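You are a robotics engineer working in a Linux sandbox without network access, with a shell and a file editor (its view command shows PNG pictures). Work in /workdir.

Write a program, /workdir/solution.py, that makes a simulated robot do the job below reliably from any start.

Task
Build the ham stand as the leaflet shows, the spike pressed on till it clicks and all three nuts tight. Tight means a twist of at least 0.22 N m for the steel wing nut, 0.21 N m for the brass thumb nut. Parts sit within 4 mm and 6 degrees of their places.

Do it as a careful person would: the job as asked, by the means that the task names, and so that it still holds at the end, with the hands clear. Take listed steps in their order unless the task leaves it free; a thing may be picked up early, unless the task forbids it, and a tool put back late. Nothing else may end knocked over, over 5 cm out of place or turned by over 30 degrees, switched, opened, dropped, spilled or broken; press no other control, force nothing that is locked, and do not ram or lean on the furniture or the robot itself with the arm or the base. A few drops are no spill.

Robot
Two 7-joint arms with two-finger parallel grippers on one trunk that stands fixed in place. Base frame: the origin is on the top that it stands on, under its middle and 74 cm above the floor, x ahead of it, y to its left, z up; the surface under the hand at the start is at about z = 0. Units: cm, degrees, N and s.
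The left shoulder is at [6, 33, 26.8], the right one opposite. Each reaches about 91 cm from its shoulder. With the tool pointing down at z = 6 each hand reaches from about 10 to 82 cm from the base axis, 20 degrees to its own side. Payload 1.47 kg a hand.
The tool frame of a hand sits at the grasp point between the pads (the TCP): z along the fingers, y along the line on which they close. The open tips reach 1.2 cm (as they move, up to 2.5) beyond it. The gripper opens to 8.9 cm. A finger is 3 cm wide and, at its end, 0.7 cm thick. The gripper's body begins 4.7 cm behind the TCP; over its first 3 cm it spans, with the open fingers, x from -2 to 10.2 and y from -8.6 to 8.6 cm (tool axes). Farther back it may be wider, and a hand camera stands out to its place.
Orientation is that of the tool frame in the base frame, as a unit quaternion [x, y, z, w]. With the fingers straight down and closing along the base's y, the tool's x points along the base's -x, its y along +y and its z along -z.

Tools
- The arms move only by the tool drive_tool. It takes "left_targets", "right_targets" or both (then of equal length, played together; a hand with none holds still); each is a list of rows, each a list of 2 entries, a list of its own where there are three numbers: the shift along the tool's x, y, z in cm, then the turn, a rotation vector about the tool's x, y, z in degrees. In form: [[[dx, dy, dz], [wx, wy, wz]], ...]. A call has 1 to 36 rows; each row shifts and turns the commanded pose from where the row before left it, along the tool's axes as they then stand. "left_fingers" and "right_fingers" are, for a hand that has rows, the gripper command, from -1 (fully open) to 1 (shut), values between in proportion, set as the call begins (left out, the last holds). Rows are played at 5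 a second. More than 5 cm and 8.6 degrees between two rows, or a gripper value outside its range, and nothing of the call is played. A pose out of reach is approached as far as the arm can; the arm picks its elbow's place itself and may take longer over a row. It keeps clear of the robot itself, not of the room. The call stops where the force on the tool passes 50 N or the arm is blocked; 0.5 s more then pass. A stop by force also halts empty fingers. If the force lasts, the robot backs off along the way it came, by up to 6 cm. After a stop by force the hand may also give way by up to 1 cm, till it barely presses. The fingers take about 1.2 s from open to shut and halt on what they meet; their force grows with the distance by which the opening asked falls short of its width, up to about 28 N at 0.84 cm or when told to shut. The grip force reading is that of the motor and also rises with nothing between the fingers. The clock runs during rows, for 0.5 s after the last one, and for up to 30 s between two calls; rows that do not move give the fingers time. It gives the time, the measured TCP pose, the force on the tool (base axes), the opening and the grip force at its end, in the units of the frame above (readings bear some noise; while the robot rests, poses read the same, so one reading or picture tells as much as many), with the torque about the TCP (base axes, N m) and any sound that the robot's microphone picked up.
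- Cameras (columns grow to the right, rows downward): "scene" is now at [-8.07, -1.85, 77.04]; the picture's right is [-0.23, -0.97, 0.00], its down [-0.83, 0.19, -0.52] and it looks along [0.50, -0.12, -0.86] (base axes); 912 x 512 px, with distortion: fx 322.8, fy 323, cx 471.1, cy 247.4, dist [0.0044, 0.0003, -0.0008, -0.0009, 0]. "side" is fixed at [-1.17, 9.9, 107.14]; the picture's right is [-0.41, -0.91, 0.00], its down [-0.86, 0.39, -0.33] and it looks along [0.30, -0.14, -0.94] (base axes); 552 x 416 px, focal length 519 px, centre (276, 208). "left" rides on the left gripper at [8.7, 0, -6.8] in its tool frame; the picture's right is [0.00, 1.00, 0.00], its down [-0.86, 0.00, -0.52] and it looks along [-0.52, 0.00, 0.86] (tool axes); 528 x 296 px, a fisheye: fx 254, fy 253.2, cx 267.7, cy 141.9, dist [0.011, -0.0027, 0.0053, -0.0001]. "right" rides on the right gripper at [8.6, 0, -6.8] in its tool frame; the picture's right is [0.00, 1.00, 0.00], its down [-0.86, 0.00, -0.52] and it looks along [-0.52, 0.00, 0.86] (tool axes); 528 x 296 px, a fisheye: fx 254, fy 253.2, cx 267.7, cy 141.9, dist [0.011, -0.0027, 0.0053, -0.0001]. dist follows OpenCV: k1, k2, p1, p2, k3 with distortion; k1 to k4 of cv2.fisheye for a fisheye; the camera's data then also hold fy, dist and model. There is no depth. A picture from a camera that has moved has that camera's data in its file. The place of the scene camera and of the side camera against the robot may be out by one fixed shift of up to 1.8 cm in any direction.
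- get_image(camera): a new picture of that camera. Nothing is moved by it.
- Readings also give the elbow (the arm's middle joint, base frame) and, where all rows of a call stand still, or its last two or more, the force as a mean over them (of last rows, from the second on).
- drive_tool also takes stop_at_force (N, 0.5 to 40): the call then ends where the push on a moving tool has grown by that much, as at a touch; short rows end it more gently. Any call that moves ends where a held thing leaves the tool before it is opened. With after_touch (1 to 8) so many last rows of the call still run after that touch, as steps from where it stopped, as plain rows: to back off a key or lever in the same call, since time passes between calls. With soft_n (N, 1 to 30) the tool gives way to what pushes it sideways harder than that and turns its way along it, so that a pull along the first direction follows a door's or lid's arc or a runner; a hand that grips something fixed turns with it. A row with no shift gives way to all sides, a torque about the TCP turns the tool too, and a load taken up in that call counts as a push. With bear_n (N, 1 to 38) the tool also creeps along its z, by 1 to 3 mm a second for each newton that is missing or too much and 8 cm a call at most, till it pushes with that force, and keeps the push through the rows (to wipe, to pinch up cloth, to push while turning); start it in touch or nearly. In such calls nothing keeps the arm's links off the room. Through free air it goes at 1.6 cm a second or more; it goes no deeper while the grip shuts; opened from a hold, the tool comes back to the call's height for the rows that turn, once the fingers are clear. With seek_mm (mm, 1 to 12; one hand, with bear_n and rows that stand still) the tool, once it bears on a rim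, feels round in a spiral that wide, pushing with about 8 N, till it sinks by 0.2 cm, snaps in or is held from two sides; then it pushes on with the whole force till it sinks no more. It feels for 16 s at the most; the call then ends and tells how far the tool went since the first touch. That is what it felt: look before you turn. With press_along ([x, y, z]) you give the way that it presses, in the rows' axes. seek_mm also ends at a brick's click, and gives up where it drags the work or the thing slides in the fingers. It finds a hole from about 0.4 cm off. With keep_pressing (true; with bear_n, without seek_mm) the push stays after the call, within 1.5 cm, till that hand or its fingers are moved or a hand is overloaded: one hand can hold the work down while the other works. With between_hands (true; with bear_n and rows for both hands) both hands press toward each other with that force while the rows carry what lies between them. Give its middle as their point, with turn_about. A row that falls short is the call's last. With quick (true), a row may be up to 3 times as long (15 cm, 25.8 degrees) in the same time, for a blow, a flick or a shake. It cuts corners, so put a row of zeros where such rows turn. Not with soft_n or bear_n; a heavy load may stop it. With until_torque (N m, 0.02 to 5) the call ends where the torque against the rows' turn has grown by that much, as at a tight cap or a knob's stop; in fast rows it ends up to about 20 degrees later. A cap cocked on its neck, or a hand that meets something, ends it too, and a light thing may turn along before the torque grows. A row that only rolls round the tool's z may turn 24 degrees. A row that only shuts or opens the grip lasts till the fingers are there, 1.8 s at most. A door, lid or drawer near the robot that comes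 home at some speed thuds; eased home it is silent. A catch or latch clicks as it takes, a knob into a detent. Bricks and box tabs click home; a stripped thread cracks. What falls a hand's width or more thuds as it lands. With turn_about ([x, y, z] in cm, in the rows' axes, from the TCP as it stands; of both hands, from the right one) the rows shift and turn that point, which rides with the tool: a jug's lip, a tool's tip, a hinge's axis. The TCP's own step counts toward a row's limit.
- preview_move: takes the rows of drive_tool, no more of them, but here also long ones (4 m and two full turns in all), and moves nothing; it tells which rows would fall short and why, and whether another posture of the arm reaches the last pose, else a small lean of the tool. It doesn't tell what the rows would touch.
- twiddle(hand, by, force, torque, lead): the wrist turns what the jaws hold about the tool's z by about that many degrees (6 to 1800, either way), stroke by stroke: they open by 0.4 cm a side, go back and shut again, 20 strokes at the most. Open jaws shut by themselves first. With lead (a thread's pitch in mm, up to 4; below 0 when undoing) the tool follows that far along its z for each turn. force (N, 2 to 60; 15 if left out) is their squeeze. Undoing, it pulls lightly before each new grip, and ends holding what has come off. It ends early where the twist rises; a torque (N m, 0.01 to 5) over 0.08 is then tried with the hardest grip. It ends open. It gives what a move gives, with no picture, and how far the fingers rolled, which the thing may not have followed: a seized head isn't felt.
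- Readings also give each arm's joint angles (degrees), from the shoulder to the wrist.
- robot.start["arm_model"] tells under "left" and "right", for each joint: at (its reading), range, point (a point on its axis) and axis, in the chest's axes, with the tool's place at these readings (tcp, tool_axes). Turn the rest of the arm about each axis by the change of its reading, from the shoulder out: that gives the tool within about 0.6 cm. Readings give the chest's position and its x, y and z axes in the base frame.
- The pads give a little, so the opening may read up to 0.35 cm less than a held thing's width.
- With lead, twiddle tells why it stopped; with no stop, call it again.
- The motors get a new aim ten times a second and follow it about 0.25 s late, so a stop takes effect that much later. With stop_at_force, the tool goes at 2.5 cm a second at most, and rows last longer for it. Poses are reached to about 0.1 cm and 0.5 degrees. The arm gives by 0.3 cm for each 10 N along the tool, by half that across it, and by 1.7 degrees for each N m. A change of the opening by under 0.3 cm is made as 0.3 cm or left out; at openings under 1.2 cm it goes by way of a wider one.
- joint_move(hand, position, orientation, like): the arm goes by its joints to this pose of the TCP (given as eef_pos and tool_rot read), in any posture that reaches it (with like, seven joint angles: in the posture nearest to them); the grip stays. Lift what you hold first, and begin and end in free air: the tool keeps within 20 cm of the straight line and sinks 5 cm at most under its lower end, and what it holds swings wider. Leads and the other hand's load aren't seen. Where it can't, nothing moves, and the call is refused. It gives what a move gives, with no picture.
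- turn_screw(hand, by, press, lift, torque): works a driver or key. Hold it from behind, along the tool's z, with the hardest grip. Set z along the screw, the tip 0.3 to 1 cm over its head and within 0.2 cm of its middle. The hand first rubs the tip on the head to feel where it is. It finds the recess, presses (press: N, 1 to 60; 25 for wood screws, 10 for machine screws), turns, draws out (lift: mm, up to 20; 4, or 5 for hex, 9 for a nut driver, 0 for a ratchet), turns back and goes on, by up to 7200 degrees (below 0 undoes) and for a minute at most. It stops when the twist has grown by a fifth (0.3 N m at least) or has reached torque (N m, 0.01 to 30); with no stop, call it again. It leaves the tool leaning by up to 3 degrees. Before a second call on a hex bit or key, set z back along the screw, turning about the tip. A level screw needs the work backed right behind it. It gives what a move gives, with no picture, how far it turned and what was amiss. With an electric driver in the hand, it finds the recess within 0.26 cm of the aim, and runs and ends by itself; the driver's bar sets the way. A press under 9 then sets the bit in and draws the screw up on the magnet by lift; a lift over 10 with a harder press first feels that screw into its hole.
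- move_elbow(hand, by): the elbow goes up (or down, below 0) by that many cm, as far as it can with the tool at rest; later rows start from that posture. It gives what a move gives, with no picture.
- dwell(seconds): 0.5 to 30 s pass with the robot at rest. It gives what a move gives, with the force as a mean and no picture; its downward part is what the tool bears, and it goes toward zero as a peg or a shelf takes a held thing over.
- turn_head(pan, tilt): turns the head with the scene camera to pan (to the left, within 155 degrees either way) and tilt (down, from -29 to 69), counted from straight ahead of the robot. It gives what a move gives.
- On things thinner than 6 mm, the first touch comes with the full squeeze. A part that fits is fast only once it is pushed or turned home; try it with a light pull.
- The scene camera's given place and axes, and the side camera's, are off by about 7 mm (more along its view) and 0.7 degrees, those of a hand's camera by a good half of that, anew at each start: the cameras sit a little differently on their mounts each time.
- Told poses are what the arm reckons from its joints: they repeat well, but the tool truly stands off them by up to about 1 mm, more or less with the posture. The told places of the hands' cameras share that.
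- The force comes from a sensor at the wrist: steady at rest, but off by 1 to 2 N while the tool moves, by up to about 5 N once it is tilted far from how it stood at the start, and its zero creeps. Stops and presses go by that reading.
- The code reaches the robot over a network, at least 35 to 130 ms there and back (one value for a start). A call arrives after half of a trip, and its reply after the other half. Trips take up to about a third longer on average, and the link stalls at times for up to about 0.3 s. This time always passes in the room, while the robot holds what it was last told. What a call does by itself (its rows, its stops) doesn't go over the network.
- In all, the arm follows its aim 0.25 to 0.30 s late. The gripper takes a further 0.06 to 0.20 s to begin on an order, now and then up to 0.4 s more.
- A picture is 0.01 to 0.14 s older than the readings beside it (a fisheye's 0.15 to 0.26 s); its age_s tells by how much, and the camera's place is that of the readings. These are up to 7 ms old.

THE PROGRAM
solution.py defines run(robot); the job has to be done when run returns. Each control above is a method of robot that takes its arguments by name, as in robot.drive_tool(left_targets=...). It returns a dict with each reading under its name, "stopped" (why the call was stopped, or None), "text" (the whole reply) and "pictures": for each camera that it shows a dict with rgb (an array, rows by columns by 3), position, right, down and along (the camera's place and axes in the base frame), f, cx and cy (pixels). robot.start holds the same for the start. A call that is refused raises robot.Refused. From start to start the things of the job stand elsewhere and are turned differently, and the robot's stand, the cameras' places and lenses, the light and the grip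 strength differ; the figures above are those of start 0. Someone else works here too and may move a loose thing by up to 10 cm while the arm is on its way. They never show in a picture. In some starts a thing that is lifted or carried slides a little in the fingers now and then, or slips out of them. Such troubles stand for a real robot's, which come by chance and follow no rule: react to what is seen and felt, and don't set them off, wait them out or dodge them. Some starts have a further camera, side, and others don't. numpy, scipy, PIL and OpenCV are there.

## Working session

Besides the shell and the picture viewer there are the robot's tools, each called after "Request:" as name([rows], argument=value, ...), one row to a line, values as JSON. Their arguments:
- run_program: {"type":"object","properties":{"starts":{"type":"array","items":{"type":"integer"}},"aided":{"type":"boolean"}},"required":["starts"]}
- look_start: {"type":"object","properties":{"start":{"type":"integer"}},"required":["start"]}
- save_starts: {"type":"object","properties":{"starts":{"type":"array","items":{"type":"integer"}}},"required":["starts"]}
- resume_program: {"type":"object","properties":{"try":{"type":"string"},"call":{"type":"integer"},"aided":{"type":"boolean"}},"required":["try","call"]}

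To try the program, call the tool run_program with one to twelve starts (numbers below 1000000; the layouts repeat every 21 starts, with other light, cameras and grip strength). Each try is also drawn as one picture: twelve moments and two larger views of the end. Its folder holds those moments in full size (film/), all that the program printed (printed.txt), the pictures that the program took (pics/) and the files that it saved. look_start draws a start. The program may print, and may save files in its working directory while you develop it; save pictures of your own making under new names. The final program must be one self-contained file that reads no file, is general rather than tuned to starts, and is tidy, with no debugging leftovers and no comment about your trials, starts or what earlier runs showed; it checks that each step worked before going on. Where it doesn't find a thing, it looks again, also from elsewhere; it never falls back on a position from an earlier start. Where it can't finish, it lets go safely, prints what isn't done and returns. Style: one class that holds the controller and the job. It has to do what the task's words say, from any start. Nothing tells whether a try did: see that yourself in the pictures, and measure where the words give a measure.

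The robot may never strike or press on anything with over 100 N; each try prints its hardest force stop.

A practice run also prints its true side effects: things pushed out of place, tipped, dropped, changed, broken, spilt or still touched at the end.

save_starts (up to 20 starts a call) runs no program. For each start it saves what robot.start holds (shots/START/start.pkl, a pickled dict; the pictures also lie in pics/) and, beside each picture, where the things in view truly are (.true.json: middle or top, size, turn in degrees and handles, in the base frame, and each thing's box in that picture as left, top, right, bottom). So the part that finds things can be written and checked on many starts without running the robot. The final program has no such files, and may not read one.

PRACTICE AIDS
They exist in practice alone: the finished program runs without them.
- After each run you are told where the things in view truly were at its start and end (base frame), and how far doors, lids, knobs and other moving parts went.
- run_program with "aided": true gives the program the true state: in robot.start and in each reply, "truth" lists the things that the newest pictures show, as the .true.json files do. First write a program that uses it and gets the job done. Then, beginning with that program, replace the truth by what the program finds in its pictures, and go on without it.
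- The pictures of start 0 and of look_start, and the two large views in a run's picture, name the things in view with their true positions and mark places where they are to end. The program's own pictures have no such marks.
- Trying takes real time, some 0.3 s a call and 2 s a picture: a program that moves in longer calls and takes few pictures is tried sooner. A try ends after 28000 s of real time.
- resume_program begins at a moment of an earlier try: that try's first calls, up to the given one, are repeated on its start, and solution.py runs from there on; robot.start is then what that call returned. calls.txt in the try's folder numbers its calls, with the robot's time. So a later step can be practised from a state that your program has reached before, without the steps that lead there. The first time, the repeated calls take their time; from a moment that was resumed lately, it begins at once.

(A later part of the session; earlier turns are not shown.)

```bash
cd /workdir; cat src/e_vision.py
```

```text
    # -------------------------------------------------------------------- seeing

    def look(self, hand):
        """Takes a picture with this hand's camera, and notes where the robot then stands."""
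        if not self.settled:
            self.rest()
        lens = self.robot.get_image(camera=hand)["pictures"][hand]
        axes = Rotation.from_matrix(np.c_[lens["right"], lens["down"], lens["along"]]).as_matrix()
        screens, balls = [], [TRUNK_BALLS]
        for side in HANDS:
            arm, load = self.arms[side], self.load(side)
            grip = self.hand_shape(self.width(side), fingers if side == hand else gripper)
            screens += [(None, grip, self.tool(side))]
            screens += [(load, load.shape, self.tool(side) @ load.grip)] if load else []
            shown = arm.link < (6 if side == hand else 8)
            balls.append(np.c_[self.balls(side, self.joints(side))[0], arm.radii + 1][shown])
        return Record(hand=hand, tool=self.tool(hand), told=pose(lens["position"], axes), lens=lens,
                      image=lens["rgb"], maps=material_maps(lens["rgb"]),
                      screens=screens, balls=np.vstack(balls), shades=[])

    def eye(self, view):
        return view.told @ self.mounts[view.hand]

    def project(self, view, points):
        eye = self.eye(view)
        return pixels(view.lens, (points - eye[:3, 3]) @ eye[:3, :3])

    def behind_robot(self, view, points, but=None, margin=0.15):
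        eye = self.eye(view)[:3, 3]
        rays, centres = points - eye, view.balls[:, :3] - eye
        lengths, along = (rays ** 2).sum(axis=1, keepdims=True), rays @ centres.T
        nearest = np.clip(along / lengths, 0, 1)
        hidden = (nearest ** 2 * lengths - 2 * nearest * along + (centres ** 2).sum(axis=1)
                  < view.balls[:, 3] ** 2).any(axis=1)
        for owner, model, at in view.screens:
            if owner is None or owner is not but:
                hidden |= self.before(view, model, at, points, margin) < 1
        return hidden

    def before(self, view, model, at, points, margin):
        """How much of the camera's way to each point lies before a model at this pose."""
        local = carry(inverse(at), np.vstack([self.eye(view)[:3, 3], points]))
        return free_shares(model, local[0], local[1:], margin)

    def known(self, but):
        return [thing for thing in self.obstacles([but]) if thing.sure]

    def in_sight(self, view, points, but=None):
        """Which points the picture shows, given the robot and all things but this one."""
        places = self.project(view, points) - (view.lens["cx"], view.lens["cy"])
        seen = (np.abs(places) < np.array(view.image.shape[1::-1]) / 2 - 14).all(axis=1)
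        seen &= np.linalg.norm(places, axis=1) < 1.05 * view.lens["f"]
        seen &= ~self.behind_robot(view, points, but)
        for thing in self.known(but):
            seen &= self.before(view, thing.shape, thing.pose, points, 0.06) == 1
        return seen

    def open_edges(self, view, thing, at):
        """The points on a thing's edges that a picture would show, were the thing there."""
        model = thing.shape
        eye = carry(inverse(at), self.eye(view)[None, :3, 3])[0]
        facing = (model.normals * unit(eye - model.points)[:, None]).sum(axis=2)
        chosen = np.flatnonzero((facing.max(axis=1) > 0.02)
                                & (model.sharp | (facing.min(axis=1) < 0.02)))
        chosen = chosen[~shadowed(model, eye, model.points[chosen], -0.02)]
        return chosen[self.in_sight(view, carry(at, model.points[chosen]), thing)]

    def edge_misses(self, view, thing, at, chosen, window):
        """Per edge point: its place, pixels missed, their change per cm moved, and clearness."""
        points = carry(at, thing.shape.points[chosen])
        places = self.project(view, points)
        slopes = (self.project(view, points[:, None] + 0.01 * np.eye(3)) - places[:, None]) / 0.01
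        along = unit(np.einsum("ni,nij->nj", thing.shape.tangents[chosen] @ at[:3, :3].T, slopes))
        across = along[:, ::-1] * (-1, 1)
        misses, clearness = nearest_edges(view.image, places, across, window)
        return points, misses, np.einsum("nij,nj->ni", slopes, across), clearness

    def fit(self, thing, at, views, spread, windows=(4, 3, 2, 2, 1.5), axes=np.eye(3), mount=False):
        """Moves a thing's model until its edges lie on those in the pictures.

        Spread is how far, along and about the axes, it may well be off. With mount, the camera's
        seat on the hand is fitted too. Gives the pose and the share of the edges that were found.
        """
        hand = views[0].hand
        spread = np.r_[spread[:3], np.radians(spread[3:]), MOUNT_SPREAD if mount else [1e-6] * 6,
                       np.repeat([0.025 if mount or view.hand in self.calibrated else 0.6
                                  for view in views], 3)]
        total, found = np.zeros(len(spread)), 0.0
        for window in windows:
            pivot = carry(at, thing.shape.middle[None])[0]
            rows, misses, clearness = [], [], []
            for k, view in enumerate(views):
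                chosen = self.open_edges(view, thing, at)
                if not len(chosen):
                    continue
                jitter, eye = slice(12 + 3 * k, 15 + 3 * k), self.eye(view)
                points, missed, slopes, clear = self.edge_misses(
                    view, thing, pose(total[jitter]) @ at, chosen, window)
                row = np.zeros((len(chosen), len(spread)))
                row[:, :12] = np.c_[slopes @ axes, np.cross(points - pivot, slopes) @ axes,
                                    -slopes @ eye[:3, :3],
                                    -np.cross(points - eye[:3, 3], slopes) @ eye[:3, :3]]
                row[:, jitter] = slopes
                rows.append(row), misses.append(missed), clearness.append(clear)
            if not rows:
                return at, 0.0
            rows, misses, clearness = map(np.concatenate, (rows, misses, clearness))
            step = np.zeros(len(spread))
            for k in range(8):
                left = misses - rows @ step
                weights = clearness / (1 + (left / (window * max(0.2, 0.8 - 0.2 * k))) ** 2) / 0.4
                step = np.linalg.solve((rows.T * weights) @ rows + np.diag(spread ** -2),
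                                       (rows.T * weights) @ misses - total / spread ** 2)
            total += step
            at = nudged(pose(pivot), np.r_[axes @ step[:3], axes @ step[3:6]]) @ pose(-pivot) @ at
            self.mounts[hand] = self.mounts[hand] @ nudged(np.eye(4), step[6:12] * mount)
            found = np.mean(np.minimum(2 * clearness, 1) * (np.abs(misses - rows @ step) < 0.8))
        return at, found

    def outline(self, view, kind, at):
        """Points that have to show a part's colour, and points just beside it that must not."""
        model = kind.shape
        eye = carry(inverse(at), self.eye(view)[None, :3, 3])[0]
        rays = unit(model.skin - eye)
        slant = (rays * model.facing).sum(axis=1)
        shown = (slant < -0.15) & ~shadowed(model, eye, model.skin, -0.03)
        if kind.colour == "steel":  # it is bright only where it mirrors what is above the table
            shown &= (rays - 2 * slant[:, None] * model.facing) @ at[2, :3] > 0.15
        margin = max(0.3, 2.5 * np.linalg.norm(eye - model.middle) / view.lens["f"])
        some = slice(None, None, len(model.points) // 150 + 1)
        aside = margin * unit(np.cross(model.points[some] - eye, model.tangents[some]))
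        beside = np.vstack([model.points[some] + aside, model.points[some] - aside])
        beside = beside[~shadowed(model, eye, 3 * beside - 2 * eye, 0.6 * margin)]
        return carry(at, model.skin[shown]), carry(at, beside)

    def likeness(self, thing, at, view):
        """How well a picture shows the thing at this pose, and what share of it could be seen."""
        inside, beside = self.outline(view, thing.kind, at)
        seen = self.in_sight(view, inside, thing)
        if not seen.any():
            return 0.0, 0.0
        on, off = (sample(view.maps[thing.kind.colour], self.project(view, points)[None])[0] / 255
                   for points in (inside, beside))
        return on[seen].mean() - (off * self.in_sight(view, beside, thing)).mean(), seen.mean()

    def ground(self, view):
        """Points at table height behind every third pixel."""
        height, width = view.image.shape[:2]
        eye = self.eye(view)
        rays = sight_lines(view.lens, np.dstack(np.meshgrid(np.arange(1, width, 3),
                                                            np.arange(1, height, 3))))
        rays = rays @ eye[:3, :3].T
        return eye[:3, 3] + rays * eye[2, 3] / np.maximum(-rays[..., 2:], 0.1)

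    def layer(self, view, colour, but=None):
        """Per pixel: the colour where it tells of an unknown thing, where that is, and the depth."""
        ground = self.ground(view)
        points = ground.reshape(-1, 3)
        if not view.shades:
            view.shades.append((None, self.behind_robot(view, points, margin=0.4)))
        blind, free = view.shades[0][1] | (self.inland(points) < 1.5), np.ones(len(points))
        for thing in self.known(but):
            shade = next((shade for at, shade in view.shades if at is thing.pose), None)
            if shade is None:
                shade = [self.before(view, model, thing.pose, points,
                                     1.5 if thing.kind is LEAFLET else 0.3)
                         for model in (thing.shape, thing.shape.odd)]
                view.shades.append((thing.pose, shade))
            free = np.minimum(free, shade[0])
            alike = thing.kind.colour == colour or "pale" in (thing.kind.colour, colour)
            blind |= (shade[0] < 1) & (alike | (shade[1] == shade[0]))
        depth = free * np.linalg.norm(points - self.eye(view)[:3, 3], axis=1)
        telling, depth = (cv2.resize(values.reshape(ground.shape[:2]).astype(np.float32),
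                                     view.image.shape[1::-1]) for values in (~blind, depth))
        return np.dstack([view.maps[colour] * telling / 255, telling, depth])

    def evidence(self, view, layer, points):
        """For a table of points: the colour that a layer shows there, and whether it can tell."""
        shown = sample(layer, self.project(view, points))
        nearer = np.linalg.norm(points - self.eye(view)[:3, 3], axis=2) < shown[..., 2] + 0.3
        return shown[..., :2] * nearer[..., None]

    def likely_spots(self, radius, layers, area, heights):
        """The places in an area (corner, corner) where the layers agree on a patch of this size."""
        step = np.clip(radius / 4.5, 0.2, 2)
        xs, ys = np.meshgrid(*[np.arange(low, high, step) for low, high in zip(*area)])
        heats = []
        for height in heights:
            grid = np.dstack(np.broadcast_arrays(xs, ys, height))
            sums = sum(self.evidence(view, layer, grid) for view, layer in layers)
            heats.append(cv2.GaussianBlur(sums[..., 0] / (sums[..., 1] + 0.7) * (self.inland(grid) > 1),
                                          (0, 0), radius / step / 3))
        heat = np.max(heats, axis=0)
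        peaks = (heat == cv2.dilate(heat, np.ones((9, 9)))) & (heat > max(0.015, heat.max() / 6))
        spots = np.dstack([xs, ys, np.array(heights)[np.argmax(heats, axis=0)]])
        return spots[peaks][np.argsort(-heat[peaks])[:8]]

    def coverage(self, kind, poses, layers):
        """For each pose of a part: how far the layers show its colour on it and not beside it."""
        aspects, sums = kind.aspects, np.zeros((2, 2, len(poses)))
        points, centres = carry(poses, aspects.points), poses @ pose(kind.shape.middle)
        for view, layer in layers:
            towards = unit(self.eye(view)[:3, 3] - centres[:, :3, 3])
            local = np.einsum("ni,nij->nj", towards, centres[:, :3, :3])
            way = (local @ ALL_ROUND.T).argmax(axis=1)
            shown = np.clip(local @ aspects.facing, 0, 1) * aspects.shown[way]
            if kind.colour == "steel":
                shown *= 2 * shown * (centres[:, 2, :3] @ aspects.facing) - towards[:, 2:] > 0.15
            parts = np.split(self.evidence(view, layer, points), [shown.shape[1]], axis=1)
            for total, mask, part in zip(sums, (shown, aspects.clear[way]), parts):
                total += np.einsum("ni,nij->jn", mask, part) / (mask.sum(axis=1) + 0.3)
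        on, beside = sums[:, 0] / (sums[:, 1] + 0.3)
        return on - beside

    def scattered(self, kind, poses, freedom, distance, angle):
        """Poses moved at random along the axes that are free, and turned about the part's middle."""
        steps = self.chance.normal(size=poses.shape[:-2] + (6,)) * freedom * np.repeat(
            (distance * max(kind.shape.radius / 3, 0.8), angle), 3)
        return nudged(poses @ pose(kind.shape.middle), steps) @ pose(-kind.shape.middle)

    def best_poses(self, kind, layers, poses, freedom):
        """Scatters a part's pose ever more finely round the best ones; gives the best unlike few."""
        measure = pose(kind.shape.middle) * (1, 1, 1, 1 / kind.shape.radius)
        for count, distance, angle, keep in ((2000, 1, 2, 40), (1000, 0.4, 0.3, 16),
                                             (500, 0.2, 0.15, 8), (300, 0.08, 0.06, 4)):
            trials = np.vstack([poses, self.scattered(kind, np.resize(poses, (count, 4, 4)),
                                                      freedom, distance, angle)])
            scores = np.concatenate([self.coverage(kind, some, layers)
                                     for some in np.array_split(trials, count // 250)])
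            order = np.argsort(-scores)[:400]
            trials, poses = trials[order[scores[order] > max(0.1, scores.max() / 2)]], []
            while len(trials) and len(poses) < keep:
                poses.append(trials[0])
                unlike = (trials[:, None] - trials[0] @ kind.symmetries) @ measure
                trials = trials[np.linalg.norm(unlike, axis=(2, 3)).min(axis=1) > 0.6]
            if not poses:
                break
        return poses

    def rated(self, thing, at, layers, spread):
        """Fits a thing to pictures; gives how well they then show it there, and the pose."""
        windows = [window for window in (20, 15, 11, 8, 6, 4) if window < thing.shape.radius]
        at, edges = self.fit(thing, at, [view for view, _ in layers], spread, windows + [3, 2, 2])
        colour = self.coverage(thing.kind, at[None], layers)[0]
        return np.sqrt(max(colour, 0) * edges), at

    def credit(self, thing, at):
        """How likely a thing is to lie so: not inside anything, and hardly afloat."""
        others = [other for other in self.known(thing) if other.host is not thing]
        height = self.height(thing.shape, at)
        if height < -0.4 or any(overlap(thing.shape, at, other) > 0.15 for other in others):
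            return 0
        return 1 if min(height, self.room(thing.shape, at[None], others, 1)[0]) < 0.45 else 0.75

    def matches(self, thing, layers, starts, freedom, spread):
        """Merits and poses of a thing round the starts; a middling best is tried from near by."""
        found = [self.rated(thing, at, layers, spread)
                 for at in self.best_poses(thing.kind, layers, starts, freedom)]
        for _ in range(8):
            merit, at = max(found, key=lambda match: match[0], default=(0, None))
            if 0.35 < merit < 0.7:
                at = self.scattered(thing.kind, at, freedom, 0.3, 0.1)
                found.append(self.rated(thing, at, layers, spread))
        return found

    def best_layers(self, layers, spot, radius):
        """The few layers that show the surroundings of a spot most freely and closely."""
        around = spot + circle(radius, 0, sides=8)
        return sorted(layers, key=lambda pair: -self.evidence(*pair, around[None])[..., 1].mean()
                      / np.linalg.norm(self.eye(pair[0])[:3, 3] - spot))[:4]

    def sightings(self, thing, views, area, top):
        """What the pictures show that could be this thing: merits and poses.

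        It is sought as it is laid out or, with a top, lying in any way up to that height.
        """
        kind, found = thing.kind, []
        rests = kind.rests[:None if top else kind.laid]
        layers = [(view, self.layer(view, kind.colour, thing)) for view in views]
        skins = [carry(rest, kind.shape.skin)[kind.shape.facing @ rest[2, :3] > -0.3, 2] for rest in rests]
        heights = {round(skin.max() if kind.colour == "steel" else skin.mean(), 1) for skin in skins}
        heights = [*heights, *np.arange(2.5, top, 1.3)]
        for spot in self.likely_spots(kind.shape.radius, layers, area, heights):
            best = self.best_layers(layers, spot, kind.shape.radius / 2)
            found += self.matches(thing, best, shift(*spot[:2]) @ rests, (1, 1, 0, 0, 0, 1), RESTING)
            if top:
                found += [(0.9 * merit, at) for merit, at in self.matches(
                    thing, best, pose(spot - kind.shape.middle)[None], 1, ANYHOW)]
        if top and kind is SPIKE:
            found += self.standing_spikes(thing, layers, area)
        found = [(merit * self.credit(thing, at), at) for merit, at in found if merit > 0.25]
        return [(merit, self.grounded(kind, at)) for merit, at in found if merit > 0.25]

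    def grounded(self, kind, at):
        """A sighted pose, put right where the part all but rests on the table."""
        at = squared(kind, at)
        if kind.grips and abs(self.height(kind.shape, at)) < 0.3:
            rest = settled(kind, at)
            if rest[2, :3] @ at[2, :3] > 0.995:
                return rest
        return at

    def standing_spikes(self, spike, layers, area):
        """Sightings of the spike on its base: it mirrors all that is round it but for its flat tip."""
        tip, found = shift(z=spike.shape.corners[:, 2].max()), []
        floors = np.array([0, 1.2, BOARD_TOP, BOARD_TOP + 0.4, BOARD_TOP + 1])
        for spot in self.likely_spots(0.4, layers, area, floors + tip[2, 3]):
            best = self.best_layers(layers, spot, 0.3)
            at, edges = self.fit(spike, pose(spot) @ inverse(tip), [view for view, _ in best], SEATED)
            shown = sum(self.evidence(*pair, carry(at @ tip, circle(0.14, 0)[None])).max(axis=1)[0]
                        for pair in best)
            found.append((edges * shown[0] / (shown[1] + 0.3), at))
        return found

    def find_table(self, views):
        """The table's top as the smallest rectangle round the blue that the pictures show."""
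        self.table, points = Record(pose=np.eye(4), half=np.array([150, 150])), []
        for view in views:
            ground = self.ground(view)
            blue = cv2.erode(self.layer(view, "table")[..., 0], np.ones((7, 7)))[1::3, 1::3] > 0.7
            near = np.linalg.norm(ground - self.eye(view)[:3, 3], axis=2) < 85
            points.append(ground[blue & near])
        middle, size, angle = cv2.minAreaRect(np.vstack(points)[:, :2].astype(np.float32))
        self.table = Record(pose=shift(*middle) @ turn(Z, angle), half=np.array(size) / 2)

    def inland(self, points):
        """How far points lie from the table's edge."""
        local = carry(inverse(self.table.pose), points)[..., :2]
        return (self.table.half - np.abs(local)).min(axis=-1).astype(np.float32)
```

```bash
cd /workdir; cat src/f_plan.py
```

```text
    # ------------------------------------------------------------------ planning

    def leans(self, tools, width):
        """What these tool poses' lean and nearness to the table cost; infinite if they touch it."""
        lean = tilt(-tools[..., :3, 2])
        costs = np.where(lean < 76, lean / 30, np.inf)
        for opening, least in ((width, -0.03), (gaping(width), 0.1)):
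            able = np.isfinite(costs)
            height = self.height(self.hand_shape(opening), tools[able])
            costs[able] += np.where(height > least, 8 * np.clip(0.25 - height, 0, None), np.inf)
        return costs

    def efforts(self, hand, thing, tools, width, rise, loaded, sweep=0):
        """What it costs to take or put a thing at these tool poses, and the postures to start from.

        The empty hand comes or goes along its fingers, the loaded one by way of the offset rise.
        With sweep, the tool also rolls by that much either way.
        """
        things = self.obstacles([thing])
        fixed = [other for other in things if other.host or other is self.board]
        loose = [other for other in things if not (other.host or other is self.board)]
        wide, shut = self.hand_shape(gaping(width)), self.hand_shape(width)
        rolls = [tools @ turn(Z, angle) for angle in range(-sweep, sweep + 1, 45)]
        stages = [(shut, pose(rise * share) @ tools) for share in (0, 0.3, 0.6, 1)]
        stages += [(wide, poses) for poses in rolls + [tools @ shift(z=-by) for by in (2, 4, HOVER)]]
        stages += [(self.hand_shape(SWEEP), poses) for poses in rolls if sweep]
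        sight = carry(tools, np.linspace(EYE, (0, 0, 0), 14))
        costs = np.zeros(len(tools))
        for other in things:
            local = carry(inverse(other.pose), sight)
            for body in (body for body in other.shape.solids if not body.odd):
                costs[(depth_in(body, local) > 0).any(axis=1)] = 5
        for model, poses in stages:
            rows = np.flatnonzero(np.isfinite(costs))
            room = self.room(model, poses[rows], loose, 1.6)
            clear = (room > 0.35) & (self.room(model, poses[rows], fixed, 0.3) > 0.22)
            costs[rows] = np.where(clear, np.maximum(costs[rows], 2 * (1.6 - room)), np.inf)
        ends = [tools @ shift(z=-HOVER), pose(rise) @ tools][::-1 if loaded else 1]
        courses = np.stack([ends[0], tools, ends[1]] + (
            rolls[len(rolls) // 2::-1] + rolls[1:] if sweep else []), axis=1)
        rows, joints = np.flatnonzero(np.isfinite(costs)), np.zeros((len(tools), 7))
        joints[rows], strain = self.postures(hand, courses[rows], [thing])
        costs[rows] += strain
        return costs, joints

    def bars(self, hand, tools):
        """An infinite cost for tool poses like those at which this hand has failed."""
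        costs = np.zeros(tools.shape[:-2])
        for side, barred in self.barred:
            unlike = np.linalg.norm((tools - barred) * (7, 7, 7, 0.3), axis=(-1, -2))
            costs[(unlike < 2) & (side == hand)] = np.inf
        return costs

    def cheapest(self, hand, thing, tools, costs, *work):
        """For each row of tool poses: the least cost, its column and the posture to start from."""
        wrists = tools[..., :3, 3] - 22 * tools[..., :3, 2]
        outward = wrists - self.arms[hand].shoulder
        stretch = np.linalg.norm(outward, axis=-1)
        costs = np.where(stretch < 73, costs + self.bars(hand, tools), np.inf)
        guesses = (costs + np.clip(np.abs(stretch - 46) - 12, 0, None) / 6
                   + 3 * np.abs((unit(outward)[..., :2] * tools[..., :2, 2]).sum(axis=-1)))
        tried = np.isfinite(costs) & (guesses.argsort(axis=1).argsort(axis=1)
                                      < max(4, 480 // len(tools)))
        totals, joints = np.full(costs.shape, np.inf), np.zeros(costs.shape + (7,))
        totals[tried], joints[tried] = self.efforts(hand, thing, tools[tried], *work)
        best = np.arange(len(tools)), (totals + costs).argmin(axis=1)
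        return (totals + costs)[best], best[1], joints[best]

    def pickups(self, hand, thing, grip, chosen):
        """For some holds of a grip: the cost of taking the thing so, the pose and the posture."""
        tools = grip.tools[chosen]
        if thing.hand or thing.pose is None:
            return np.full(len(tools), 0 if thing.hand in (hand, None) else np.inf), tools, tools
        picks = (thing.pose @ thing.kind.symmetries) @ tools[:, None]
        free = self.room(self.hand_shape(gaping(grip.width)), thing.pose @ tools, [thing], 0.4) > 0.3
        costs = np.where(free[:, None], self.leans(picks, grip.width), np.inf)
        costs, column, starts = self.cheapest(hand, thing, picks, costs, grip.width, LIFT * Z, False)
        return costs, picks[np.arange(len(tools)), column], starts

    def plan(self, thing, frames, frame_costs, stances, rise=LIFT * Z, plumb=False):
        """The best hand and hold to take a thing to a frame; None if there is no way.

        The frames differ only in place and heading. A stance is a cost and a pose in such a frame.
        A plumb hold has the tool's z on the thing's own.
        """
        best, kind = Record(cost=np.inf), thing.kind
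        grips = kind.grips[:1 if plumb else None]
        if thing.hand:
            grips = [Record(tools=inverse(thing.grip)[None], costs=np.zeros(1),
                            width=thing.plan.width)]
        for grip in grips:
            askew = (np.abs(grip.tools[:, :2, 2:]) > (0.06, 0.3)).any(axis=(1, 2))
            taking = np.where(plumb & askew, np.inf, 0)
            if thing.pose is not None and not thing.hand:
                taking += self.leans((thing.pose @ kind.symmetries) @ grip.tools[:, None],
                                     grip.width).min(axis=1)
            able, own = np.isfinite(taking), np.full((len(stances), len(taking)), np.inf)
            for row, (cost, stance) in zip(own, stances):
                row[able] = cost + grip.costs[able] + self.leans(
                    frames[0] @ stance @ grip.tools[able], grip.width)
            own[own > np.sort(own, axis=0)[:2].max(axis=0)] = np.inf
            guesses = (own + taking).ravel()
            order = np.argsort(guesses)[:np.isfinite(guesses).sum()]
            for batch in np.split(order, [12, 36, 84, 180, 372, 756, 1200, 1700]):
                if not len(batch) or guesses[batch[0]] + frame_costs.min() + 0.7 > best.cost:
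                    break
                stance, hold = np.divmod(batch, len(grip.tools))
                goals = frames @ np.array([stances[k][1] for k in stance])[:, None]
                for hand in HANDS:
                    costs, picks, starts = self.pickups(hand, thing, grip, hold)
                    costs, frame, ends = self.cheapest(
                        hand, thing, goals @ grip.tools[hold][:, None],
                        (costs + own[stance, hold])[:, None] + frame_costs,
                        grip.width, rise, True, 90 * (plumb and kind.pitch > 0))
                    k = costs.argmin()
                    if costs[k] < best.cost:
                        best = Record(cost=costs[k], hand=hand, start=starts[k], pick=picks[k],
                                      end=ends[k], goal=goals[k, frame[k]], frame=frames[frame[k]],
                                      tool=grip.tools[hold[k]], width=grip.width, failed=False)
        return best if np.isfinite(best.cost) else None

    def plan_seating(self, thing, seat):
        """A way to put a thing into its seat; some come in from aside, to see or pass the upright."""
        kind = thing.kind
        turns = SPACER.symmetries if kind.pitch else kind.symmetries
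        rise = seat[:3, :3] @ (3 * (kind in (BRACE, SADDLE, BAR)), 0, kind.entry + 2.5)
        return self.plan(thing, seat @ turns, np.zeros(len(turns)), [(0, np.eye(4))], rise,
                         kind.pitch > 0 or kind is SPIKE)

    def free_spots(self, thing):
        """Places where there is room for a thing on the table, and their costs."""
        radius = min(thing.shape.radius, 8 + 5 * (thing.pose[2, 2] < 0.9))
        spots = np.array([(x, y, 0) for x in range(14, 62, 4) for y in range(-60, 61, 4)], float)
        room = self.room(shape([lathe([(radius, 0), (radius, 9)], sides=8)], spacing=0.6),
                         np.array([pose(spot) for spot in spots]), self.obstacles([thing]), 9)
        good = (room > 2.5) & (self.inland(spots) > radius + 8)
        costs = (9 - room) / 3 + np.linalg.norm(spots - thing.pose[:3, 3], axis=1) / 40
        return spots[good], costs[good]

    def onward_costs(self, thing, seat, frames):
        """For each frame, what it would cost to pick a thing up from there for its seat."""
        with supposed(thing, pose=None, hand=None):
            onward = self.plan_seating(thing, seat)
            if not onward:
                return 0
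            picks = (frames[:, None] @ thing.kind.symmetries[:2]) @ onward.tool
            return np.minimum(self.cheapest(onward.hand, thing, picks, np.zeros(picks.shape[:2]),
                                            onward.width, LIFT * Z, False)[0], 15)

    def makeshift(self, thing):
        """A stance in which a thing goes down as it lies, or as it hangs in an upright hand."""
        if not thing.hand:
            return 4, on_table(thing.shape, thing.pose)
        at = on_table(thing.shape, DOWN @ thing.grip)
        tips = (at @ inverse(thing.grip))[2, 3] - fingertip(1.8)
        return 8, shift(z=max(0.3 - tips, 0)) @ at

    def plan_staging(self, thing, seat):
        """A way to put a thing down upright for a hand to take it to its seat, or a step to that.

        Frames cost more each time that they have been thought of or used, so that none is clung to.
        """
        spots, costs = self.free_spots(thing)
        frames = np.array([pose(spot) @ turn(Z, angle)
                           for spot in spots for angle in range(0, 360, 45)])
        costs = np.repeat(costs, 8) + sum(3 * alike(frames, frame) for frame in thing.staged)
        final = costs + self.onward_costs(thing, seat, frames)

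        def raising():
            tipped = tilt(thing.pose[:3, 2]) > 25
            return self.plan(thing, frames, final, [stance[1:] for stance in thing.kind.stances
                                                    if stance[0] < 5 and (tipped or stance[1] < 0.1)])

        plan, lying, steps = raising(), tilt(thing.pose[:3, 2]), []
        better = [stance[1:] for stance in thing.kind.stances if 5 < stance[0] < lying - 15]
        same = [stance[1:] for stance in thing.kind.stances
                if abs(stance[0] - lying) < 15 and stance[1] < 0.1] + [self.makeshift(thing)]
        for stances in (better, same):
            for _ in range(4 if stances else 0):
                step = None if plan else self.plan(thing, frames, costs, stances)
                if not step:
                    break
                with supposed(thing, pose=settled(thing.kind, step.goal), hand=None):
                    plan = raising() and step
                steps.append(step)
                costs = costs + 6 * alike(frames, step.frame)
        return plan or next(iter(steps), None)

    def plan_erecting(self, thing):
        """The best hand and hold to swing the lying upright up about its foot."""
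        at = thing.pose @ turn(Z, 180 * (thing.pose[2, 0] < 0))
        arc = np.array([at @ FOOT @ turn(Z, -angle) @ inverse(FOOT) for angle in range(0, 91, 15)])
        best = Record(cost=np.inf)
        for grip in ROD_GRIPS:
            courses = arc @ grip.tools[:, None]
            costs = grip.costs + self.leans(courses, grip.width).max(axis=1)
            for tools in courses.swapaxes(0, 1):
                able = np.flatnonzero(np.isfinite(costs))
                costs[able[self.room(self.hand_shape(gaping(grip.width)), tools[able],
                                     self.obstacles([thing]), 0.6) < 0.5]] = np.inf
            chosen = np.argsort(costs)[:min(np.isfinite(costs).sum(), 300)]
            courses = np.concatenate([courses[chosen, :1] @ shift(z=-HOVER), courses[chosen],
                                      courses[chosen, -1:] @ shift(z=-HOVER)], axis=1)
            for hand in HANDS if len(chosen) else ():
                joints, strain = self.postures(hand, courses, [thing])
                totals = costs[chosen] + strain + self.bars(hand, courses[:, 1])
                k = totals.argmin()
                if totals[k] < best.cost:
                    best = Record(cost=totals[k], hand=hand, start=joints[k], pick=courses[k, 1],
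                                  goal=arc[-1], tool=grip.tools[chosen[k]], width=grip.width,
                                  failed=False)
        return best if np.isfinite(best.cost) else None

    def plan_dragging(self, thing):
        """The best way to draw a thing into the open, with shut fingertips bearing on its top."""
        weight = carry(thing.pose, np.array([thing.kind.weight]))[0]
        eye, below = carry(inverse(thing.pose), weight + np.outer((30, -1), Z))
        top = weight + Z * (29.8 - 31 * free_shares(thing.shape, eye, below[None], 0.2)[0])
        tools = np.array([[pose(top) @ turn(Z, heading) @ turn(Y, lean) @ DOWN @ turn(Z, roll)
                           @ shift(z=-fingertip(0)) for lean in (0, 15, 30, 45)
                           for heading in range(0, 360, 45 if lean else 360)
                           for roll in range(0, 360, 30)]])
        floor = pose((*weight[:2], self.height(thing.shape, thing.pose)))
        halo = shape([lathe([(thing.shape.radius + 4, z) for z in (0.5, 1.2)], sides=12)])
        ways = circle(DRAG, 0, sides=16)
        crowding = [sum(20 * overlap(halo, pose(way) @ floor, other)
                        + 60 * overlap(thing.shape, pose(way / 2 + Z / 5) @ thing.pose, other)
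                        for other in self.obstacles([thing]))
                    - sum(min(np.linalg.norm((weight + way - foot)[:2]), 18)
                          for foot in [0, *(arm.shoulder for arm in self.arms.values())])
                    - min(self.inland((weight + way)[None])[0], 10) for way in ways]
        best = Record(cost=np.inf)
        for k in np.argsort(crowding)[:5]:
            for hand in HANDS:
                costs, column, starts = self.cheapest(
                    hand, thing, tools, self.leans(tools, 0) + crowding[k], 0, ways[k], False)
                if costs[0] < best.cost:
                    best = Record(cost=costs[0], hand=hand, start=starts[0],
                                  pick=tools[0, column[0]], way=ways[k])
        return best if np.isfinite(best.cost) else None
```

```bash
cd /workdir; cat src/g_track.py
```

```text
    # ------------------------------------------------------------- keeping track

    def note(self, thing, at):
        """Notes where a thing is; what sits on it goes along."""
        thing.pose = at
        for other in self.things:
            if other.host is thing:
                self.note(other, at @ other.seat)

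    def lose(self, thing, why):
        """Marks a thing as one to look for, and breaks off what is being done."""
        thing.sure = False
        if thing.kind is not UPRIGHT or not thing.done:
            thing.host = None
        raise RuntimeError(f"the {thing.kind.name} {why}")

    def hidden(self, thing, at, view):
        return len(self.open_edges(view, thing, at)) < 20

    def confirm(self, thing, view, spread):
        """Fits a thing to a picture near its noted pose; false if it is seen not to be there."""
        if self.hidden(thing, thing.pose, view):
            return True
        if thing.kind.round and abs(thing.pose[2, 2]) > 0.9:
            spread = (*spread[:5], 0.1)
        trials = [self.fit(thing, thing.pose @ turn(Z, angle), [view], spread, (8, 6, 4, 3, 2, 1.5))
                  for angle in (0, *thing.kind.alike)]
        if max(edges for _, edges in trials) < 0.8 and thing is not self.board:
            trials += [self.fit(thing, pose(offset) @ thing.pose, [view], spread, (5, 3, 2, 1.5))
                       for radius in (0.4, 0.9) for offset in circle(radius, 0, sides=7)]
        at, edges = max(trials, key=lambda found: found[1]
                        + 0.4 * self.likeness(thing, found[0], view)[0])
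        self.debug("confirm", thing.kind.name, f"{edges:.2f}", np.array(self.likeness(thing, at, view)), (at - thing.pose)[:3, 3], turn_between(thing.pose, at))  # DBG
        if edges < (0.25 if thing.kind is SPIKE else 0.42):
            return False
        self.note(thing, at)
        return True

    def check_host(self, host, view):
        """Measures anew where the board is, and with that the upright, if this is the host."""
        if not self.confirm(self.board, view, STANDING):
            self.lose(self.board, "is no longer where it was")
        if host is not self.board:
            at, edges = self.fit(host, self.board.pose @ host.seat, [view], MORTISED)
            self.debug("upright", f"{edges:.2f}", (at - host.pose)[:3, 3], turn_between(host.pose, at))  # DBG
            self.note(host, at)

    def slipped(self, thing, view, at, pivot, slides, spread):
        """Fits a thing that may have slid down between the fingers or swung about a pivot there.

        Gives the share of its edges that were found, and its pose.
        """
        closing = view.tool[:3, 1]
        down = unit(closing * closing[2] - Z)
        axes = np.c_[np.cross(closing, down), closing, down]

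        def trial(slide, swing):
            start = pose(slide * down + pivot) @ turn(closing, swing) @ pose(-pivot) @ at
            found, edges = self.fit(thing, start, [view], spread, (6, 4, 2, 1.5), axes)
            doubt = 0.1 * (abs((found - at)[:3, 3] @ down) > 0.17) + (swing != 0) * (
                0.1 + abs(swing) / 200)
            likeness = 0 if thing.kind is SPIKE else self.likeness(thing, found, view)[0]
            return edges + 0.4 * likeness - doubt, edges, found

        trials = [trial(slide, 0) for slide in slides]
        if max(edges for _, edges, _ in trials) < 0.75:
            trials += [trial(slide, side * swing) for slide in slides[::2]
                       for swing in (6, 13, 22, 33, 46, 60) for side in (1, -1)]
        return max(trials, key=lambda found: found[0])[1:]

    def regauge(self, thing):
        """Measures how a held thing sits between the fingers."""
        view, width = self.look(thing.hand), self.width(thing.hand)
        anchor = view.tool @ thing.anchor
        if self.hidden(thing, anchor, view):
            return view
        pad = (view.tool @ shift(z=fingertip(width) - 0.7))[:3, 3]
        edges, at = self.slipped(thing, view, anchor, pad, np.arange(-0.6, 2.2, 0.3), SLID)
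        distance, angle = gap_between(at, anchor)
        if edges > 0.4 and (distance > 0.2 or angle > 3):
            thing.anchor = inverse(view.tool) @ at
        else:
            at, edges = self.fit(thing, anchor, [view], HELD, axes=view.tool[:3, :3])
        thing.sure = edges > 0.33 and abs(width - thing.plan.width) < 0.4
        thing.grip = inverse(view.tool) @ at if thing.sure else thing.anchor
        self.debug("held", thing.kind.name, f"{edges:.2f}", (inverse(view.tool) @ (at - anchor))[:3, 3], turn_between(anchor, at))  # DBG
        return view

    def check_seated(self, thing, view):
        """Makes sure that a thing that has been let go is in its seat; in doubt, from all round."""
        def sits(edges, at):
            self.debug("seated", thing.kind.name, f"{edges:.2f}", (at - thing.pose)[:3, 3], turn_between(thing.pose, at))  # DBG
            return edges > 0.4 and sits_in(at, thing.pose)

        if self.hidden(thing, thing.pose, view):
            return
        middle = carry(thing.pose, thing.shape.middle[None])[0]
        edges, at = self.slipped(thing, view, thing.pose, middle, np.arange(0, -2.2, -0.35), SEATED)
        if not sits(edges, at):
            views = self.close_views(thing) + [view]
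            at, edges = max((self.fit(thing, start, views, SEATED) for start in (thing.pose, at)),
                            key=lambda found: found[1])
            if not sits(edges, at):
                self.note(thing, at)
                self.lose(thing, "does not sit in its place")

    def views_from(self, hand, tools, most):
        """Pictures from up to so many of the tool poses, of those that the hand can well reach."""
        if not self.load(hand) and self.width(hand) < OPEN - 0.5:
            self.set_opening(hand, OPEN)
        joints, costs = self.postures(hand, np.array(tools)[:, None])
        chosen = [k for k in np.flatnonzero(costs < 4)
                  if self.gaps(hand, joints[k, None])[3:].min() > 0][:most]
        views, postures = [], list(joints[chosen])
        while postures:
            postures.sort(key=lambda posture: np.abs(posture - self.joints(hand)).sum())
            with suppress(RuntimeError, self.robot.Refused):
                self.travel(hand, postures.pop(0))
                views.append(self.look(hand))
        return views

    def overview(self, hand, height):
        """Pictures of the table all round an arm, from above everything on it."""
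        foot = self.arms[hand].shoulder * (1, 1, 0)
        tools = [pose(foot) @ turn(Z, heading) @ shift(reach, 0, height) @ turn(Z, 180)
                 @ turn(Y, EYE_TILT + lean) @ DOWN @ pose(-EYE)
                 for heading, reach, lean in ((-62, 34, -12), (-22, 58, 0), (0, 34, -12),
                                              (22, 58, 0), (62, 34, -12))]
        return self.views_from(hand, tools, len(tools))

    def nearest_hands(self, place):
        return sorted(HANDS, key=lambda hand: np.linalg.norm(self.arms[hand].shoulder - place)
                      + 25 * bool(self.load(hand)))

    def calibrate(self, hand, earlier):
        """Finds how the camera sits on its hand, from pictures of the board from all round."""
        board = self.board
        near = carry(inverse(board.pose), self.arms[hand].shoulder[None])[0, 0]
        target = carry(board.pose, np.array([[np.clip(near / 3, -10, 10), 0, BOARD_TOP]]))[0]
        first = self.chance.uniform(0, 120)
        tools = [viewpoint(target, first + heading + 30 * k, lean, distance)
                 for k, (lean, distance) in enumerate([(10, 29), (31, 27), (45, 33), (25, 38)])
                 for heading in (0, 120, 240)]
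        views = self.views_from(hand, tools, 6) + earlier
        spread, trials = (0.08, 0.08, 0.01, 0.05, 0.05, 0.2), []
        starts = [board.pose]
        if not self.calibrated:
            spread, starts = (1, 1, 0.01, 0.05, 0.05, 2), [board.pose, board.pose @ turn(Z, 180)]
        for at in starts:
            self.mounts[hand] = np.eye(4)
            for windows in ((14, 10, 7, 5, 3), (3, 2, 2, 1.5)):
                at, edges = self.fit(board, at, views, spread, windows, mount=True)
            trials.append((edges, at, self.mounts[hand]))
        self.debug("calibrated", hand, len(views), [round(trial[0], 2) for trial in trials])  # DBG
        edges, at, self.mounts[hand] = max(trials, key=lambda trial: trial[0])
        if edges < 0.85:
            self.mounts[hand] = np.eye(4)
            self.lose(board, "is not where it seemed to be")
        if not self.calibrated:
            self.note(board, at)
        self.calibrated.add(hand)
        for view in views:
            view.shades.clear()
        return views

    def identify(self, things, views, least, area=TABLE_AREA, top=0):
        """Shares out what the pictures show among things; with this merit a sighting is sure."""
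        kinds = {thing.kind.name: thing for thing in things}
        found = [(merit, name, at) for name, thing in kinds.items()
                 for merit, at in self.sightings(thing, views, area, top)]
        placed = []
        for merit, name, at in sorted(found, key=lambda sighting: -sighting[0]):
            thing = next((thing for thing in things if thing.kind.name == name), None)
            if thing and not any(overlap(thing.shape, at, other) > 0.15 for other in placed):
                self.debug("found", name, f"{merit:.2f}", carry(at, thing.shape.middle[None])[0], at[2, :3], self.height(thing.shape, at).round(1))  # DBG
                things = [other for other in things if other is not thing]
                placed.append(thing)
                self.note(thing, at)
                thing.sure = merit > least

    def recheck(self, views):
        """Marks the loose things as missing that close pictures do not show where they were."""
        for thing in self.known(self.board):
            near = [view for view in views if gap_between(view.told, thing.pose)[0] < 55]
            if near and thing.kind.grips and not thing.host and thing.kind is not SPIKE:
                likeness, seen = np.transpose([self.likeness(thing, thing.pose, view) for view in near])
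                thing.sure = seen.sum() < 1.5 or (likeness * seen).max() > 0.3
                if not thing.sure: self.debug("gone", thing.kind.name, likeness, seen)  # DBG

    def close_views(self, thing):
        """Some pictures, from different sides, of the place where a thing is thought to be."""
        place = carry(thing.pose, thing.shape.middle[None])[0]
        distance, views = 23 + 1.3 * thing.shape.radius, []
        first = self.chance.uniform(0, 120)
        tools = [viewpoint(place, first + heading + 60 * k, lean, distance + farther)
                 for k, (lean, farther) in enumerate([(50, 0), (30, 0), (35, 4), (15, 8), (35, 16)])
                 for heading in (0, 120, 240)]
        for hand in self.nearest_hands(place):
            views += self.views_from(hand, tools, 4 - len(views)) if len(views) < 3 else []
        return views

    def inspect(self, thing, least):
        """Looks closely for a thing round the place where it is thought to be."""
        place, views = carry(thing.pose, thing.shape.middle[None])[0], self.close_views(thing)
        if views:
            self.recheck(views)
            near = [other for other in self.missing() if other.pose is not None
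                    and np.linalg.norm((other.pose - thing.pose)[:2, 3]) < 15]
            self.identify(near, views, least, (place[:2] - 16, place[:2] + 16), max(place[2] + 4, 9))

    def inspect_seat(self, thing, host, seat):
        """Looks whether a thing has dropped onto its seat; tells whether that has mounted it."""
        kind, lost, goal = thing.kind, thing.pose, host.pose @ seat
        thing.pose = shift(z=kind.entry / 2) @ goal
        views = [view for view in self.close_views(thing) if not self.hidden(thing, thing.pose, view)]
        trials = [self.fit(thing, shift(z=gap) @ goal @ turn(Z, angle), views, PERCHED)
                  for gap in np.arange(0, kind.entry + 0.8, 0.35) if len(views) > 1
                  for angle in range(0, 360 // len(kind.symmetries) if kind.pitch else 1, 18)]
        at, edges = max(trials, key=lambda found: found[1], default=(lost, 0))
        self.debug("on seat", kind.name, len(views), f"{edges:.2f}", (at - goal)[:3, 3], tilt(at[:3, 2]))  # DBG
        thing.sure = edges > 0.62
        thing.pose = at if thing.sure else lost
        if thing.sure and sits_in(at, goal) and not (kind.pitch or kind is SPIKE):
            thing.host, thing.seat, thing.done = host, seat, True
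        return thing.done

    def missing(self):
        return [thing for thing in self.things if not (thing.sure or thing.hand)]

    def sort_out(self, views, least, top=0):
        """Looks for all that is missing, the large things first so that they explain their pixels."""
        for smallest in (4, 0):
            for steel in (False, True):
                self.identify([thing for thing in self.missing() if thing.shape.radius > smallest
                               and (thing.kind.colour == "steel") == steel], views, least, top=top)

    def survey(self):
        """Finds the table and what is on it, and learns on the way how the cameras sit."""
        for hand in HANDS:
            self.lift(hand, max(40 - self.tool(hand)[2, 3], 0), 3.0)
        views, landmarks = {hand: [] for hand in HANDS}, self.things[:2]
        for height in (46, 41, 51):
            if not all(thing.sure for thing in landmarks):
                views = {hand: views[hand] + self.overview(hand, height) for hand in HANDS}
                self.find_table(sum(views.values(), []))
                for kind in (BOARD, LEAFLET, UPRIGHT):
                    self.identify([thing for thing in self.missing() if thing.kind is kind],
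                                  sum(views.values(), []), 0.45)
        if any(thing.pose is None for thing in landmarks):
            raise RuntimeError("the board or the leaflet is not to be seen")
        for hand in self.nearest_hands(self.board.pose[:3, 3]):
            views[hand] = self.calibrate(hand, views[hand])
        self.board.sure = True
        self.sort_out(sum(views.values(), []), 0.55)
        return True

    def search(self):
        """Finds again whatever is missing: near its last place, else anywhere on the table."""
        for thing in self.missing():
            if thing.pose is not None and not thing.sure:
                self.inspect(thing, 0.6)
        for height, least in ((42, 0.55), (48, 0.45)):
            if self.missing():
                views = [view for hand in HANDS for view in self.overview(hand, height)]
                self.recheck(views)
            for thing in sorted(self.missing(), key=lambda thing: -thing.shape.radius):
                found = sorted(self.sightings(thing, views, TABLE_AREA, 7), key=lambda match: match[0])
                for _ in range(3):
                    if found and not thing.sure:
                        at = found[-1][1]
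                        found = [match for match in found if gap_between(match[1], at)[0] > 12]
                        self.note(thing, at)
                        self.inspect(thing, least)
```

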